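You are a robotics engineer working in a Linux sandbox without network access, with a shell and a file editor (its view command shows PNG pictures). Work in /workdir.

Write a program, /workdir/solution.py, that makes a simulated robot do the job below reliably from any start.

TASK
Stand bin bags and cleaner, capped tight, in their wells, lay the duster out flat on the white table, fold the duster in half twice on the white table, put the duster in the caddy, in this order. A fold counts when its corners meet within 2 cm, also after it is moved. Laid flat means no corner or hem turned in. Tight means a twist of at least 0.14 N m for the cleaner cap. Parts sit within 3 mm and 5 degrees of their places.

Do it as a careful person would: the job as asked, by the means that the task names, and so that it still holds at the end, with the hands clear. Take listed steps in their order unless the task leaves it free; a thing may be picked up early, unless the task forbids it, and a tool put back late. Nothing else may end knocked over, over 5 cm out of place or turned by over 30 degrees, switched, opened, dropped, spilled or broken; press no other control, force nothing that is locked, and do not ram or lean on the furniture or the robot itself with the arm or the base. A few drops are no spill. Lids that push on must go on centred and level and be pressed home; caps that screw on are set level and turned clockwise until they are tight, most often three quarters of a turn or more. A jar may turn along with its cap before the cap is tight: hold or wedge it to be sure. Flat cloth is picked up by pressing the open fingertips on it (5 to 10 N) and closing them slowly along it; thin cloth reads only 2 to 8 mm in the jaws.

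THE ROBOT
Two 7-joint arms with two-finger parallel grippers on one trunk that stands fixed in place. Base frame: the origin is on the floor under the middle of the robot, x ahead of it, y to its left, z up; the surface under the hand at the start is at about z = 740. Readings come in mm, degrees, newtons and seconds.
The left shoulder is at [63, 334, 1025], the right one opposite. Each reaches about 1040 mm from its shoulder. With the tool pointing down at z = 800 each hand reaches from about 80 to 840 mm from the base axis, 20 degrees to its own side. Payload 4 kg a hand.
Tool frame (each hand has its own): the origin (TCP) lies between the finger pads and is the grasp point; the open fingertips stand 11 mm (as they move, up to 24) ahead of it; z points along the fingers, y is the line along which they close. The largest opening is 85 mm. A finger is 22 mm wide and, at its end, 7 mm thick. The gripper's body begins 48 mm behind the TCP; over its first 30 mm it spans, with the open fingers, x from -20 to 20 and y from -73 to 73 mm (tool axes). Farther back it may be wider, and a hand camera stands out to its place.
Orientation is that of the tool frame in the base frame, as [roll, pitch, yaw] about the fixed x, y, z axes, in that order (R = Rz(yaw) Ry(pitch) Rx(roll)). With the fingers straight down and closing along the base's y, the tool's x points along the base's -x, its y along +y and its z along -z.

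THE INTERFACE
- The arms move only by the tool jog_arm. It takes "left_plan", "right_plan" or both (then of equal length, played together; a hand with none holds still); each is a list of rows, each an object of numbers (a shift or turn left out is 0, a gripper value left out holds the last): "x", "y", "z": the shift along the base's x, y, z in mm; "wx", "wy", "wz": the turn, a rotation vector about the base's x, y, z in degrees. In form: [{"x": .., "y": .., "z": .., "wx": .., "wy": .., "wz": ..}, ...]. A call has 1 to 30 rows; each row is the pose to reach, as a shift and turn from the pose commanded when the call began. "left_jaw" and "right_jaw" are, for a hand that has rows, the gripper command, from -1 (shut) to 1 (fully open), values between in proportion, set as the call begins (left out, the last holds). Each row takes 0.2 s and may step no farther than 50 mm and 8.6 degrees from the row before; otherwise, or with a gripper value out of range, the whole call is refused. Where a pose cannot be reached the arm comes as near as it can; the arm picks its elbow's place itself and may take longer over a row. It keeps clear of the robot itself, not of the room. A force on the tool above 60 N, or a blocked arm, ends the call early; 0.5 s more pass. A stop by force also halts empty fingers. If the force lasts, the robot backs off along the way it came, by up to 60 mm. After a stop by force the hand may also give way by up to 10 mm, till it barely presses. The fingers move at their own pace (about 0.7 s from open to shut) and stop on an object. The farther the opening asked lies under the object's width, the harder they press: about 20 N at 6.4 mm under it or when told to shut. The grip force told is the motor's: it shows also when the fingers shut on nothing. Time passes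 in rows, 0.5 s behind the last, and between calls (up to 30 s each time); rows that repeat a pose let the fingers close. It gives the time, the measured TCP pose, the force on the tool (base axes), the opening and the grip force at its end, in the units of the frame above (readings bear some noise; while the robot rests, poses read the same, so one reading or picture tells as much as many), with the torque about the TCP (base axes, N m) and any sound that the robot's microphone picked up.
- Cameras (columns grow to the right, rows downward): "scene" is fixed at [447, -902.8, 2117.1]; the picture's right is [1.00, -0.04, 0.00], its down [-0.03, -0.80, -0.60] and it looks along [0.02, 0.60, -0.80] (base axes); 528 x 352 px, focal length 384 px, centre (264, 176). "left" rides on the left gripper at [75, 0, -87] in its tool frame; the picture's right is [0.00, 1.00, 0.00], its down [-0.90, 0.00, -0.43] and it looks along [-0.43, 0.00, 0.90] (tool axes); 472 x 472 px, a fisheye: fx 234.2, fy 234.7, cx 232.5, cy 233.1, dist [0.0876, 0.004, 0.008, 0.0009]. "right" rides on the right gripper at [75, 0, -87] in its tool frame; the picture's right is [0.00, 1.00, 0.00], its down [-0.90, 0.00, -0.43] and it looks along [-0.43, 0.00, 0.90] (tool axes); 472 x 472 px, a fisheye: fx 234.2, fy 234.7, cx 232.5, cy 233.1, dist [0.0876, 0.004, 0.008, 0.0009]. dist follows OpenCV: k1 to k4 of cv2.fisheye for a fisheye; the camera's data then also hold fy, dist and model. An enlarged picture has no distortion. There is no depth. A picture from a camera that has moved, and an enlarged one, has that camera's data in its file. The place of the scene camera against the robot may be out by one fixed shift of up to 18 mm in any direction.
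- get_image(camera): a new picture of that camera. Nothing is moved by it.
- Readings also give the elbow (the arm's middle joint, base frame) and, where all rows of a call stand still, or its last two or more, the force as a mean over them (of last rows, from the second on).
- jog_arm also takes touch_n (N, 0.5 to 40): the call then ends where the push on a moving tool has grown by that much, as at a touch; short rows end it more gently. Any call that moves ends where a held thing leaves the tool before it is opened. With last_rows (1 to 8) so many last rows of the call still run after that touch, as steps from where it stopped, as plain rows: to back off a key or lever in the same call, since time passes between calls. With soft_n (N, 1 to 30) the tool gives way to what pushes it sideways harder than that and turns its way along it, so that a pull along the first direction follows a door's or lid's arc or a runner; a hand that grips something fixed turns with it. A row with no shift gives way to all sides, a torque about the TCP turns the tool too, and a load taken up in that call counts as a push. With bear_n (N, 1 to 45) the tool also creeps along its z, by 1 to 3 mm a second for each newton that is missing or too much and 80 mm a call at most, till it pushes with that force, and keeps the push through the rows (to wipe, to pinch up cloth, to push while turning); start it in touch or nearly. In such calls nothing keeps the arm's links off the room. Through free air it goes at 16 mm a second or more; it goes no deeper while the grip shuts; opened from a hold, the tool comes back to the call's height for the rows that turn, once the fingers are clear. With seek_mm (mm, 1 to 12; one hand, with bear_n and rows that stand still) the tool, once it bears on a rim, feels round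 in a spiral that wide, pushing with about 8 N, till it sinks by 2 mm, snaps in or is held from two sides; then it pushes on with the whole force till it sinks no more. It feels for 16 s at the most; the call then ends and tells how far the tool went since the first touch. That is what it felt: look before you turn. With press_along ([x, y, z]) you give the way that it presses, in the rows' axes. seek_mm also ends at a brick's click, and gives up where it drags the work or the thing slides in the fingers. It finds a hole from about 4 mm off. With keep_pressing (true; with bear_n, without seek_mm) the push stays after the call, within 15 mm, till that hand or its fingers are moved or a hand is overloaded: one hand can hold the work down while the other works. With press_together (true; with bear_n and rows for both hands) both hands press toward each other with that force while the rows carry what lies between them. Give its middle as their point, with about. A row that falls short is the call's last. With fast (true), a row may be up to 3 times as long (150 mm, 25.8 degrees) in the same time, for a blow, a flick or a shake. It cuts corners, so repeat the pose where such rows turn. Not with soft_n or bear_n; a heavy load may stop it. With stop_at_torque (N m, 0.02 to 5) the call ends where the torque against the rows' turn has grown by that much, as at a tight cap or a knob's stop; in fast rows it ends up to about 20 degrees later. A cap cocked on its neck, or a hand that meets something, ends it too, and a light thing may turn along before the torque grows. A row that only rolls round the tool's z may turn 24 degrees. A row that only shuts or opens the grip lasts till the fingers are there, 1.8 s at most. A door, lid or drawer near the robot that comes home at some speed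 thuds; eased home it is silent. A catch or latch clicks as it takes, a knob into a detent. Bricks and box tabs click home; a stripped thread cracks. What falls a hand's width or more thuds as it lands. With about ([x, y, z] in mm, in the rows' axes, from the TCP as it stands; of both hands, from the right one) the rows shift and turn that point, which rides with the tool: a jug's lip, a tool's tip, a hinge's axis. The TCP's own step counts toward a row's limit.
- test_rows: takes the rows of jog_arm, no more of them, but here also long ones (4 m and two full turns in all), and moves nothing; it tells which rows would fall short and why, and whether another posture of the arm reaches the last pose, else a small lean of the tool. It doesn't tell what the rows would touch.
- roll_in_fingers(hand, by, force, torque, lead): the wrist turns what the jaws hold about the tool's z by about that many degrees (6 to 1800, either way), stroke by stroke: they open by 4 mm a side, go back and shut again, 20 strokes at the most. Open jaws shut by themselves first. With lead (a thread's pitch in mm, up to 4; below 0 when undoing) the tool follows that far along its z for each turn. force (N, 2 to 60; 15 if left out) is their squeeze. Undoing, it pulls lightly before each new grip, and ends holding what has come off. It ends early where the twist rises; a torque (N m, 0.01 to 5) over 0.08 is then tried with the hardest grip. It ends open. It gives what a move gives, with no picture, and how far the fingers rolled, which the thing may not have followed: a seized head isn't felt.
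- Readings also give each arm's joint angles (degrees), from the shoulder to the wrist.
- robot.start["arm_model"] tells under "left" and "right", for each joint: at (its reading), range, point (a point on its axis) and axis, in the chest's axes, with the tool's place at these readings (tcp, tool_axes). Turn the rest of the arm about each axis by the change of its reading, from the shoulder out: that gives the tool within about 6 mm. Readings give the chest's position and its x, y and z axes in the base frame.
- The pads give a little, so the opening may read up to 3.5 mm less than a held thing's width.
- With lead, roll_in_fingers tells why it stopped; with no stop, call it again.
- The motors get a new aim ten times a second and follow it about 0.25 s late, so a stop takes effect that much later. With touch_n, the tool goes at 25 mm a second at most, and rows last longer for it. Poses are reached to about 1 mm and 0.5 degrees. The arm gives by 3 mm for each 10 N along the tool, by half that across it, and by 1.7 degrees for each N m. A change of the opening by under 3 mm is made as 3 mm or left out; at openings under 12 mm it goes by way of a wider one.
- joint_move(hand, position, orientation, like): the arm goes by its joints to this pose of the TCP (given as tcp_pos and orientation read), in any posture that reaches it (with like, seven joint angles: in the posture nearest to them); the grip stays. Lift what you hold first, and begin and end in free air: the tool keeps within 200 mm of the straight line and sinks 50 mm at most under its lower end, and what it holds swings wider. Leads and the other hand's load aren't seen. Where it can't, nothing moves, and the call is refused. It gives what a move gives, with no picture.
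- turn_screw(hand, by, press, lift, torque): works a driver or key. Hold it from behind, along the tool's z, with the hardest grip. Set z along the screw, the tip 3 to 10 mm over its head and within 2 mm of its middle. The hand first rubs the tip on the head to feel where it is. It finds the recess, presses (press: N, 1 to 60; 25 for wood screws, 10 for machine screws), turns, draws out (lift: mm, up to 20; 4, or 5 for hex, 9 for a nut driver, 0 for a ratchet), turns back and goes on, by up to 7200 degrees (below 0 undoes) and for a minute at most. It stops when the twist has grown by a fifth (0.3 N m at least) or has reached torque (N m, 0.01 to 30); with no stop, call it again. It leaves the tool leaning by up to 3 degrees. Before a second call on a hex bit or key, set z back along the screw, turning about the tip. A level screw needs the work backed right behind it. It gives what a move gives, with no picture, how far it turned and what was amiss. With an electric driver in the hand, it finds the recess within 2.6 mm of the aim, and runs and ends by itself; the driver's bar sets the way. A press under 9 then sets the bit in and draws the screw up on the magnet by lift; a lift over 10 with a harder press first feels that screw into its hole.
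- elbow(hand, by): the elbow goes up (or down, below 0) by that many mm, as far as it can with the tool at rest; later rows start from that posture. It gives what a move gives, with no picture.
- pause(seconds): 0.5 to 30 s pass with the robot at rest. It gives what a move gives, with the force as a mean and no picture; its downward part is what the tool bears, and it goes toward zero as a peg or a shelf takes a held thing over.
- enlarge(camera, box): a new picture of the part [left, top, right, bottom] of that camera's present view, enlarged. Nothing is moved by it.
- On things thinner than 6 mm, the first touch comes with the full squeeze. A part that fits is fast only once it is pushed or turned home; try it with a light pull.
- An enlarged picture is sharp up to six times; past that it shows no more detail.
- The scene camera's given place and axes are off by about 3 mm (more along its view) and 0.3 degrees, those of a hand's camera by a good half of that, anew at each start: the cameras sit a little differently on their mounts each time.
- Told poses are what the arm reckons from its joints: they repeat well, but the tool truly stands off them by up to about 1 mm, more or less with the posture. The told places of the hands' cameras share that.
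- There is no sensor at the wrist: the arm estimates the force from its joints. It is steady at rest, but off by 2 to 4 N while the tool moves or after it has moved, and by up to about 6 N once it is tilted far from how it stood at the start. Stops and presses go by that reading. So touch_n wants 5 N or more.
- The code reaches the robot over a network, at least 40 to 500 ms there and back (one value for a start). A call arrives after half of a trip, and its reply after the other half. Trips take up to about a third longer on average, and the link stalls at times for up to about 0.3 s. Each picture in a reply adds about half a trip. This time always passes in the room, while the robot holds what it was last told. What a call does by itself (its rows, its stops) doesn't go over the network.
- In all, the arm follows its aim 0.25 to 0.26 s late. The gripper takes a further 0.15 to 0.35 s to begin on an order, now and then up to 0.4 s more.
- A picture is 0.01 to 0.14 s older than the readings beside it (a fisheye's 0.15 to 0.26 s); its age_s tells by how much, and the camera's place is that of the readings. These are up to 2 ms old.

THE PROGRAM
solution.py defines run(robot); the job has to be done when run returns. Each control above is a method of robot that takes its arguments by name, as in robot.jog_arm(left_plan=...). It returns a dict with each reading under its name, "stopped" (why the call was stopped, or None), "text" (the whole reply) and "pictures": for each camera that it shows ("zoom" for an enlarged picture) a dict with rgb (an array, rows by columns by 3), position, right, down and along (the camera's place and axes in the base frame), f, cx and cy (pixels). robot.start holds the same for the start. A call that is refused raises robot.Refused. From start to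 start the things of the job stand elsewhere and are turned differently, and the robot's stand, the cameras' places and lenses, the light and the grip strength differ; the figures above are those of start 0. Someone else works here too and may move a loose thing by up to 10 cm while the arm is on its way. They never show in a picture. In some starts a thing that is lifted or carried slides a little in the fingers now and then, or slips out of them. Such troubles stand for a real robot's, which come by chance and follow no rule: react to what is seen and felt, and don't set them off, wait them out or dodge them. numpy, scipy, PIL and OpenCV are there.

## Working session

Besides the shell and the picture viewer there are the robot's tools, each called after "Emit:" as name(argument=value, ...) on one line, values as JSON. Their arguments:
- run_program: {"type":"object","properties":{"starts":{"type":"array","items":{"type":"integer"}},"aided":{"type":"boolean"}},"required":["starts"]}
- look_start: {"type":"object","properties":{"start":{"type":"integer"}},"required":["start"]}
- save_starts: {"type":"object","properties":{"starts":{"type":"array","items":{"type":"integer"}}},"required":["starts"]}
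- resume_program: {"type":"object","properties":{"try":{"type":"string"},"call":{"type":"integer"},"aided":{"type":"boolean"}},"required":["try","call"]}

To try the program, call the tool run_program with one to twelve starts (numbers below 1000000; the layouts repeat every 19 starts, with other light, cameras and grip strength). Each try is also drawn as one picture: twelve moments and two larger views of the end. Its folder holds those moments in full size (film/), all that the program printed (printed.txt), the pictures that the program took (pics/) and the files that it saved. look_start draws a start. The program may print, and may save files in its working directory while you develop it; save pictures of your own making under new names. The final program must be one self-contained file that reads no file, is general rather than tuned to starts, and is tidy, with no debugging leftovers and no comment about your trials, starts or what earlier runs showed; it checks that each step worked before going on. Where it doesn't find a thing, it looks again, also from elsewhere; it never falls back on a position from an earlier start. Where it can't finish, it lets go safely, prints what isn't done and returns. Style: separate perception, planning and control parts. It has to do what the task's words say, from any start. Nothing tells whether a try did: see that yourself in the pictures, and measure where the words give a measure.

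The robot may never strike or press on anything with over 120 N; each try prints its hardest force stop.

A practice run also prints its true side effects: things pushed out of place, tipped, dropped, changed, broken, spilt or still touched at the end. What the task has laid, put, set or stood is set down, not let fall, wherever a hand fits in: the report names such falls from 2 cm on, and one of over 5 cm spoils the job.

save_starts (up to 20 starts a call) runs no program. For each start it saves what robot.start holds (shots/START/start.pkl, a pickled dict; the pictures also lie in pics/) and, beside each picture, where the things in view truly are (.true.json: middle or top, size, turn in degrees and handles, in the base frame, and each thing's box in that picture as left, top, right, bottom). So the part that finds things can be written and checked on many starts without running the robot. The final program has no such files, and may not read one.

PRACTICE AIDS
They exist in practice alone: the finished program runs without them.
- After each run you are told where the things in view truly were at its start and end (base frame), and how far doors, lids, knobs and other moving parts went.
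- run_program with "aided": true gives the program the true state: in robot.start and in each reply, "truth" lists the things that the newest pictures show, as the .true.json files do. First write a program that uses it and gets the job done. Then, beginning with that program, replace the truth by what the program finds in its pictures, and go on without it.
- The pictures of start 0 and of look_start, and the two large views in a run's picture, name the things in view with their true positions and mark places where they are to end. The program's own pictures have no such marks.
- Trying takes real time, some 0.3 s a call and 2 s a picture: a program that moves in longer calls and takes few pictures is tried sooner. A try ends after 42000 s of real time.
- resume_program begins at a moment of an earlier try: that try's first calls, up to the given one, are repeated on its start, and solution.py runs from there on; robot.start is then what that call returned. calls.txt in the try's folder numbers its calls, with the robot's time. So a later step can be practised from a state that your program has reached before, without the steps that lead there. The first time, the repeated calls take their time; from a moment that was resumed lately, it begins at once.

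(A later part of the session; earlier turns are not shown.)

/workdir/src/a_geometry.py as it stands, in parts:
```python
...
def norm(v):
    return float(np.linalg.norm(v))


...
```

```bash
cd /workdir && cat > dev/gates.py <<'E'
import sys,glob,re,json,numpy as np,math
d3=lambda C:max(np.linalg.norm(a-b) for a in C for b in C)
d2=lambda C:d3(C[:,:2])
def order(C):
    m=C[:,:2].mean(0); a=[math.degrees(math.atan2(*(c[:2]-m)[::-1])) for c in C]
    return [int(np.argmin([abs((x-t+180)%360-180) for x in a])) for t in (135,-135,-45,45)]
rows=[]
for d in sorted(glob.glob('/workdir/runs/*/log.txt')):
    b=int(d.split('/')[3][:3])
    if b<int(sys.argv[1]): continue
    ids=None; rec=None
    for l in open(d):
        m=re.search(r'# (\[\[.*?\]\]).*top=(\d+)',l)
        if m: C=np.array(json.loads(m.group(1)),float)
        if 'FLAT' in l:
            o=order(C); ids=[o[1],o[2],o[3],o[0]]; rec=dict(run=d.split('/')[3],par=ids[3]%2,two=[],four=[],tray=[],est={}); rows.append(rec)
        if ids and '] inspect' in l:
            four='spread' in l; tray=four and C[:,1].mean()<-20
            rec['tray' if tray else 'four' if four else 'two'].append(C[ids].copy())
        m=re.search(r"corners (?:lie|meet within) about (\d+) mm (?:apart )?(after the first|after the second|in the caddy)",l)
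        if m and rec: rec['est'][m.group(2).split()[-1]]=int(m.group(1))
for r in rows:
    if r['four']:
        two=[round(max(np.linalg.norm((C[0]-C[1])[:2]),np.linalg.norm((C[2]-C[3])[:2]))) for C in r['two']]
        print(r['run'],'p',r['par'],'two',r['est'].get('first'),two,'| four',r['est'].get('second'),[round(d2(C)) for C in r['four']],'| tray',r['est'].get('caddy'),[round(d2(C)) for C in r['tray']],'3D',[round(d3(C)) for C in r['four']+r['tray']])
E
python3 dev/gates.py 88
```

```text
088_start49 p 0 two 9 [10, 10] | four 9 [13, 11, 13] | tray 12 [13] 3D [18, 18, 21, 19]
088_start57 p 1 two 9 [8, 8] | four 17 [13, 15, 14] | tray 22 [21] 3D [27, 31, 36, 29]
088_start57 p 1 two 8 [7, 5] | four 25 [22] | tray None [] 3D [29]
088_start57 p 1 two 5 [6, 6] | four 19 [15] | tray None [] 3D [19]
088_start58 p 1 two 9 [10, 8] | four 15 [19, 19, 17] | tray 18 [19] 3D [23, 23, 28, 23]
088_start58 p 1 two 8 [9, 8] | four 20 [17] | tray None [] 3D [26]
088_start58 p 0 two 10 [9, 9, 9] | four 26 [15] | tray None [] 3D [25]
088_start59 p 0 two 15 [9, 11] | four 9 [10, 11, 13] | tray 12 [16] 3D [19, 19, 23, 19]
088_start60 p 0 two 12 [9, 10] | four 14 [10, 10, 12] | tray 9 [15] 3D [18, 19, 22, 20]
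088_start61 p 0 two 12 [13, 13] | four 14 [10, 12, 11] | tray 16 [16] 3D [21, 22, 29, 27]
088_start62 p 0 two 7 [7, 6] | four 10 [7, 7, 9] | tray 15 [11] 3D [29, 27, 29, 28]
088_start63 p 0 two 7 [10, 10] | four 6 [10, 10, 10] | tray 13 [14] 3D [31, 28, 33, 36]
088_start64 p 1 two 4 [5, 4] | four 12 [12, 11, 11] | tray 18 [18] 3D [25, 26, 33, 23]
088_start64 p 0 two 15 [13, 13, 12, 11] | four 23 [21] | tray None [] 3D [31]
088_start64 p 0 two 12 [11, 10, 11] | four 19 [22] | tray None [] 3D [27]
088_start66 p 0 two 10 [11, 12] | four 10 [12, 12, 12] | tray 11 [16] 3D [22, 22, 28, 23]
088_start67 p 0 two 11 [9, 10] | four 11 [10, 12, 11] | tray 20 [21] 3D [18, 18, 19, 23]
088_start67 p 1 two 6 [6, 6] | four 17 [11, 13, 12] | tray 18 [16] 3D [26, 27, 32, 28]
088_start67 p 1 two 7 [6, 6] | four 17 [15, 14, 14] | tray 18 [18] 3D [26, 27, 29, 25]
088_start69 p 1 two 10 [9, 9] | four 17 [15, 17, 12] | tray 21 [17] 3D [19, 23, 27, 20]
088_start69 p 1 two 14 [11, 9] | four 18 [15] | tray None [] 3D [29]
088_start69 p 1 two 5 [10, 10] | four 24 [18] | tray None [] 3D [30]
091_start1119 p 1 two 9 [8, 8] | four 16 [15, 16, 14] | tray 17 [14] 3D [23, 24, 33, 18]
091_start1119 p 1 two 15 [16, 13] | four 22 [14] | tray None [] 3D [32]
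091_start1119 p 1 two 7 [6, 4] | four 19 [17] | tray None [] 3D [23]
091_start1119 p 0 two 14 [14, 14] | four 16 [14, 14, 14] | tray 12 [15] 3D [23, 23, 27, 23]
091_start1120 p 0 two 10 [11, 11, 11] | four 21 [26] | tray None [] 3D [27]
091_start1120 p 1 two 10 [9, 7] | four 28 [28] | tray None [] 3D [32]
091_start1120 p 1 two 9 [9, 7] | four 24 [22] | tray None [] 3D [32]
091_start1120 p 1 two 6 [12, 14] | four 14 [13, 14, 14] | tray 21 [19] 3D [21, 21, 27, 22]
091_start1121 p 0 two 13 [13, 13] | four 10 [11, 12, 12] | tray 16 [16] 3D [20, 21, 20, 23]
091_start1122 p 1 two 4 [11, 11] | four 12 [16, 17, 16] | tray 16 [20] 3D [35, 35, 35, 35]
091_start1123 p 0 two 11 [12, 12] | four 9 [10, 9, 11] | tray 20 [20] 3D [14, 14, 15, 23]
091_start1123 p 1 two 6 [7, 6] | four 13 [13, 13, 12] | tray 19 [17] 3D [33, 33, 33, 31]
091_start1123 p 1 two 9 [10, 8] | four 15 [13, 13, 13] | tray 17 [19] 3D [27, 24, 31, 25]
091_start1124 p 1 two 13 [8, 7] | four 25 [22] | tray None [] 3D [24]
091_start1124 p 0 two 11 [12, 13] | four 22 [17] | tray None [] 3D [23]
091_start1124 p 1 two 7 [9, 7] | four 22 [19] | tray None [] 3D [29]
091_start1124 p 0 two 8 [9, 9] | four 14 [12, 14, 15] | tray 16 [13] 3D [18, 19, 20, 19]
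091_start1125 p 1 two 7 [8, 8] | four 14 [11, 10, 12] | tray 13 [13] 3D [25, 24, 33, 26]
091_start1127 p 1 two 8 [8, 5] | four 18 [16] | tray None [] 3D [37]
091_start1127 p 0 two 11 [12, 10, 10] | four 29 [29] | tray None [] 3D [39]
091_start1127 p 1 two 8 [9, 9] | four 20 [17] | tray None [] 3D [23]
091_start1127 p 1 two 6 [5, 5] | four 22 [20] | tray None [] 3D [21]
091_start1129 p 1 two 3 [8, 8] | four 26 [24] | tray None [] 3D [34]
091_start1129 p 0 two 14 [15, 15] | four 8 [14, 16, 17] | tray 13 [22] 3D [24, 24, 32, 27]
091_start1130 p 1 two 9 [9, 9] | four 20 [18] | tray None [] 3D [22]
091_start1130 p 1 two 6 [9, 8] | four 21 [19] | tray None [] 3D [29]
091_start1130 p 1 two 11 [10, 9] | four 22 [27] | tray None [] 3D [30]
091_start1130 p 1 two 4 [5, 5] | four 21 [18] | tray None [] 3D [23]
091_start1135 p 1 two 6 [8, 8] | four 18 [18] | tray None [] 3D [29]
091_start1135 p 0 two 14 [9, 9] | four 7 [9, 10, 10] | tray 17 [19] 3D [18, 18, 25, 25]
091_start1137 p 1 two 8 [6, 4] | four 18 [19] | tray None [] 3D [24]
091_start1137 p 1 two 6 [7, 5] | four 19 [18] | tray None [] 3D [28]
091_start1137 p 1 two 14 [11, 11] | four 24 [25] | tray None [] 3D [28]
091_start1137 p 1 two 6 [7, 7] | four 16 [14, 14, 14] | tray 19 [18] 3D [33, 30, 31, 25]
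092_start1201 p 0 two 11 [7, 7] | four 13 [14, 18, 17] | tray 18 [18] 3D [19, 20, 22, 21]
092_start1201 p 0 two 13 [9, 9] | four 15 [11, 11, 12] | tray 13 [13] 3D [22, 24, 30, 21]
092_start1201 p 1 two 6 [17, 16] | four 22 [21, 19, 20] | tray 23 [21] 3D [27, 24, 25, 22]
092_start1202 p 0 two 5 [9, 9] | four 18 [16, 17, 17] | tray 20 [17] 3D [28, 25, 26, 24]
092_start1202 p 1 two 15 [13, 14] | four 19 [17, 15, 17] | tray 15 [14] 3D [24, 24, 34, 22]
092_start1202 p 0 two 7 [9, 8] | four 15 [15, 15, 15] | tray 20 [16] 3D [30, 26, 29, 32]
092_start1203 p 0 two 11 [10, 10] | four 16 [13, 14, 15] | tray 12 [12] 3D [21, 21, 25, 20]
092_start1203 p 1 two 8 [11, 11] | four 12 [17, 18, 17] | tray 23 [18] 3D [30, 31, 35, 30]
092_start1203 p 1 two 11 [11, 10] | four 16 [15, 17, 17] | tray 13 [12] 3D [31, 28, 29, 30]
092_start1204 p 1 two 3 [8, 9] | four 24 [22, 21, 20] | tray 24 [20] 3D [23, 23, 28, 24]
092_start1204 p 0 two 7 [8, 9] | four 10 [9, 10, 12] | tray 6 [11] 3D [18, 20, 22, 19]
092_start1204 p 0 two 6 [8, 8] | four 14 [14, 12, 13] | tray 16 [15] 3D [19, 18, 19, 21]
092_start1205 p 1 two 9 [9, 6] | four 15 [14, 15, 14] | tray 16 [15] 3D [34, 36, 40, 29]
092_start1205 p 0 two 15 [14, 15] | four 14 [14, 14, 17] | tray 19 [18] 3D [19, 20, 31, 21]
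092_start1205 p 1 two 9 [10, 9] | four 18 [15, 13, 14] | tray 15 [15] 3D [24, 23, 24, 19]
092_start1206 p 1 two 6 [8, 9] | four 14 [20, 21, 22] | tray 17 [18] 3D [24, 24, 26, 31]
092_start1206 p 1 two 9 [10, 10] | four 22 [19, 18, 18] | tray 23 [23] 3D [22, 23, 31, 23]
092_start1206 p 0 two 8 [12, 10] | four 14 [12, 14, 12] | tray 13 [14] 3D [21, 23, 26, 19]
092_start1207 p 1 two 8 [9, 10] | four 21 [16, 17, 16] | tray 22 [19] 3D [24, 23, 32, 26]
092_start1207 p 0 two 6 [10, 10] | four 6 [14, 10, 11] | tray 15 [16] 3D [23, 21, 22, 20]
092_start1207 p 0 two 14 [12, 12] | four 15 [14, 14, 16] | tray 13 [17] 3D [27, 29, 40, 24]
092_start1208 p 0 two 11 [10, 11] | four 14 [11, 11, 12] | tray 12 [14] 3D [19, 18, 21, 18]
092_start1208 p 0 two 12 [10, 11] | four 14 [11, 11, 13] | tray 8 [14] 3D [19, 20, 28, 18]
092_start1208 p 1 two 6 [10, 6] | four 19 [17, 16, 16] | tray 22 [20] 3D [25, 25, 27, 20]
092_start1209 p 0 two 9 [11, 13] | four 21 [16, 19, 18] | tray 16 [16] 3D [23, 25, 30, 27]
092_start1209 p 1 two 8 [10, 10] | four 14 [13, 13, 14] | tray 17 [15] 3D [21, 19, 30, 20]
092_start1210 p 1 two 3 [8, 8] | four 16 [15, 16, 17] | tray 19 [16] 3D [27, 23, 25, 27]
092_start1210 p 1 two 7 [8, 5] | four 14 [11, 13, 12] | tray 14 [11] 3D [28, 25, 28, 28]
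092_start1210 p 1 two 9 [9, 6] | four 21 [22, 25, 24] | tray 22 [21] 3D [39, 40, 46, 34]
092_start1211 p 1 two 13 [10, 10] | four 17 [22, 26, 25] | tray 15 [19] 3D [34, 35, 39, 31]
092_start1211 p 0 two 11 [12, 11] | four 20 [14, 16, 17] | tray 11 [14] 3D [24, 24, 33, 24]
092_start1211 p 1 two 10 [12, 11] | four 20 [16, 18, 17] | tray 14 [14] 3D [26, 24, 24, 19]
099_start1400 p 0 two 9 [12, 11] | four 9 [12, 12, 12, 12] | tray 18 [16, 16] 3D [22, 22, 22, 25, 25, 23]
099_start1401 p 1 two 18 [17, 16] | four 29 [28, 27, 28, 26] | tray 24 [22, 19] 3D [37, 37, 37, 39, 29, 28]
099_start1402 p 1 two 6 [6, 8] | four 18 [17, 16, 16, 16] | tray 21 [18, 20] 3D [23, 23, 23, 23, 20, 21]
099_start1403 p 0 two 9 [10, 9] | four 16 [14, 13, 13, 13] | tray 15 [13, 14] 3D [21, 20, 20, 21, 21, 21]
099_start1404 p 1 two 6 [8, 8] | four 21 [20, 19, 14, 16] | tray 21 [19, 19] 3D [24, 26, 26, 35, 38, 33]
099_start1406 p 0 two 11 [11, 9] | four 7 [9, 10, 11, 11] | tray 19 [15, 17] 3D [30, 27, 27, 31, 28, 26]
099_start1407 p 0 two 11 [10, 10] | four 17 [11, 16, 15, 16] | tray 26 [24, 25] 3D [16, 20, 21, 21, 27, 27]
099_start1408 p 1 two 6 [8, 8] | four 21 [16, 19, 16, 16] | tray 26 [19, 24] 3D [19, 20, 21, 28, 24, 25]
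099_start1409 p 1 two 10 [9, 9] | four 17 [18, 18, 18, 18] | tray 18 [14, 16] 3D [27, 23, 23, 32, 19, 19]
099_start1410 p 1 two 8 [23, 11] | four 20 [18, 20, 21, 18] | tray 24 [21, 22] 3D [40, 39, 39, 43, 38, 36]
099_start205 p 0 two 8 [9, 9] | four 11 [11, 11, 11, 13] | tray 12 [13, 12] 3D [22, 22, 23, 28, 18, 19]
```

```bash
cd /workdir && for d in runs/097_*; do echo "== $d"; grep -E "corners|Trouble|Stopped" $d/printed.txt | cut -c1-110; done
```

```text
== runs/097_start200
The duster's corners meet within about 3 mm after the first fold.
The duster's corners meet within about 14 mm after the second fold.
Trouble: the duster's corners lie about 21 mm apart in the caddy.
The duster's corners meet within about 7 mm after the first fold.
Trouble: the duster's corners lie about 21 mm apart after the second fold.
Trouble: the duster did not come to lie flat.
Trouble: the duster's corners lie about 14 mm apart after the first fold.
The duster's corners meet within about 9 mm after the first fold.
The duster's corners meet within about 17 mm after the second fold.
Trouble: the duster's corners lie about 18 mm apart in the caddy.
The duster's corners meet within about 7 mm after the first fold.
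The duster's corners meet within about 16 mm after the second fold.
The duster's corners meet within about 14 mm in the caddy.
== runs/097_start201
Trouble: the bin bag roll is not between the fingers.
Trouble: the bin bag roll was not found on the table.
Stopped, since the bin bag roll was not found on the table. Not done: stand the bin bags in their well; cap th
== runs/097_start202
The duster's corners meet within about 4 mm after the first fold.
Trouble: the duster's corners lie about 23 mm apart after the second fold.
The duster's corners meet within about 3 mm after the first fold.
Trouble: the duster's corners lie about 26 mm apart after the second fold.
The duster's corners meet within about 9 mm after the first fold.
The duster's corners meet within about 7 mm after the second fold.
The duster's corners meet within about 14 mm in the caddy.
== runs/097_start203
Trouble: the duster is not between the fingers.
The duster's corners meet within about 6 mm after the first fold.
Trouble: the duster's corners lie about 19 mm apart after the second fold.
Trouble: the duster's corners lie about 21 mm apart after the first fold.
The duster's corners meet within about 11 mm after the first fold.
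The duster's corners meet within about 11 mm after the second fold.
The duster's corners meet within about 15 mm in the caddy.
== runs/097_start204
Trouble: the duster is not between the fingers.
The duster's corners meet within about 8 mm after the first fold.
The duster's corners meet within about 19 mm after the second fold.
Trouble: the duster's corners lie about 19 mm apart in the caddy.
Trouble: the duster is not between the fingers.
Trouble: the duster is not between the fingers.
Trouble: the duster is not between the fingers.
Trouble: the duster is not between the fingers.
Trouble: the duster is not between the fingers.
Trouble: the duster's corners lie about 17 mm apart after the first fold.
The duster's corners meet within about 6 mm after the first fold.
The duster's corners meet within about 16 mm after the second fold.
Trouble: the duster's corners lie about 19 mm apart in the caddy.
The duster's corners meet within about 8 mm after the first fold.
The duster's corners meet within about 11 mm after the second fold.
The duster's corners meet within about 15 mm in the caddy.
== runs/097_start205
Trouble: the duster is not between the fingers.
Trouble: the duster is not between the fingers.
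Trouble: the duster is not between the fingers.
Trouble: the duster is not between the fingers.
Trouble: the duster is not between the fingers.
Trouble: the duster is not between the fingers.
Trouble: the duster is not between the fingers.
Trouble: the duster did not come to lie flat.
The duster's corners meet within about 11 mm after the first fold.
The duster's corners meet within about 9 mm after the second fold.
The duster's corners meet within about 13 mm in the caddy.
== runs/097_start206
Trouble: the bin bag roll is not between the fingers.
Trouble: the duster's corners lie about 14 mm apart after the first fold.
The duster's corners meet within about 8 mm after the first fold.
Trouble: the duster's corners lie about 20 mm apart after the second fold.
The duster's corners meet within about 5 mm after the first fold.
Trouble: the duster's corners lie about 20 mm apart after the second fold.
Trouble: the duster's corners lie about 14 mm apart after the first fold.
The duster's corners meet within about 6 mm after the first fold.
The duster's corners meet within about 15 mm after the second fold.
The duster's corners meet within about 15 mm in the caddy.
== runs/097_start207
Trouble: the duster is not between the fingers.
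The duster's corners meet within about 5 mm after the first fold.
Trouble: the duster's corners lie about 22 mm apart after the second fold.
The duster's corners meet within about 8 mm after the first fold.
The duster's corners meet within about 18 mm after the second fold.
Trouble: the duster's corners lie about 20 mm apart in the caddy.
The duster's corners meet within about 10 mm after the first fold.
The duster's corners meet within about 16 mm after the second fold.
The duster's corners meet within about 14 mm in the caddy.
== runs/097_start208
Trouble: the fingers did not close on the cleaner cap.
The duster's corners meet within about 5 mm after the first fold.
Trouble: the duster's corners lie about 20 mm apart after the second fold.
The duster's corners meet within about 6 mm after the first fold.
Trouble: the duster's corners lie about 20 mm apart after the second fold.
Trouble: the duster is not between the fingers.
Trouble: the duster's corners lie about 13 mm apart after the first fold.
The duster's corners meet within about 11 mm after the first fold.
Trouble: the duster's corners lie about 23 mm apart after the second fold.
The duster's corners meet within about 12 mm after the first fold.
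The duster's corners meet within about 16 mm after the second fold.
The duster's corners meet within about 9 mm in the caddy.
== runs/097_start209
The duster's corners meet within about 5 mm after the first fold.
The duster's corners meet within about 16 mm after the second fold.
The duster's corners meet within about 15 mm in the caddy.
== runs/097_start210
The duster's corners meet within about 8 mm after the first fold.
The duster's corners meet within about 13 mm after the second fold.
The duster's corners meet within about 15 mm in the caddy.
== runs/097_start211
The duster's corners meet within about 3 mm after the first fold.
The duster's corners meet within about 14 mm after the second fold.
Trouble: the duster's corners lie about 18 mm apart in the caddy.
The duster's corners meet within about 5 mm after the first fold.
The duster's corners meet within about 18 mm after the second fold.
Trouble: the duster's corners lie about 21 mm apart in the caddy.
The duster's corners meet within about 8 mm after the first fold.
Trouble: the duster's corners lie about 22 mm apart after the second fold.
Trouble: the duster's corners lie about 14 mm apart after the first fold.
Trouble: the duster's corners lie about 14 mm apart after the first fold.
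Trouble: the duster's corners lie about 15 mm apart after the first fold.
The duster's corners meet within about 9 mm after the first fold.
The duster's corners meet within about 19 mm after the second fold.
The duster's corners meet within about 7 mm in the caddy.
```

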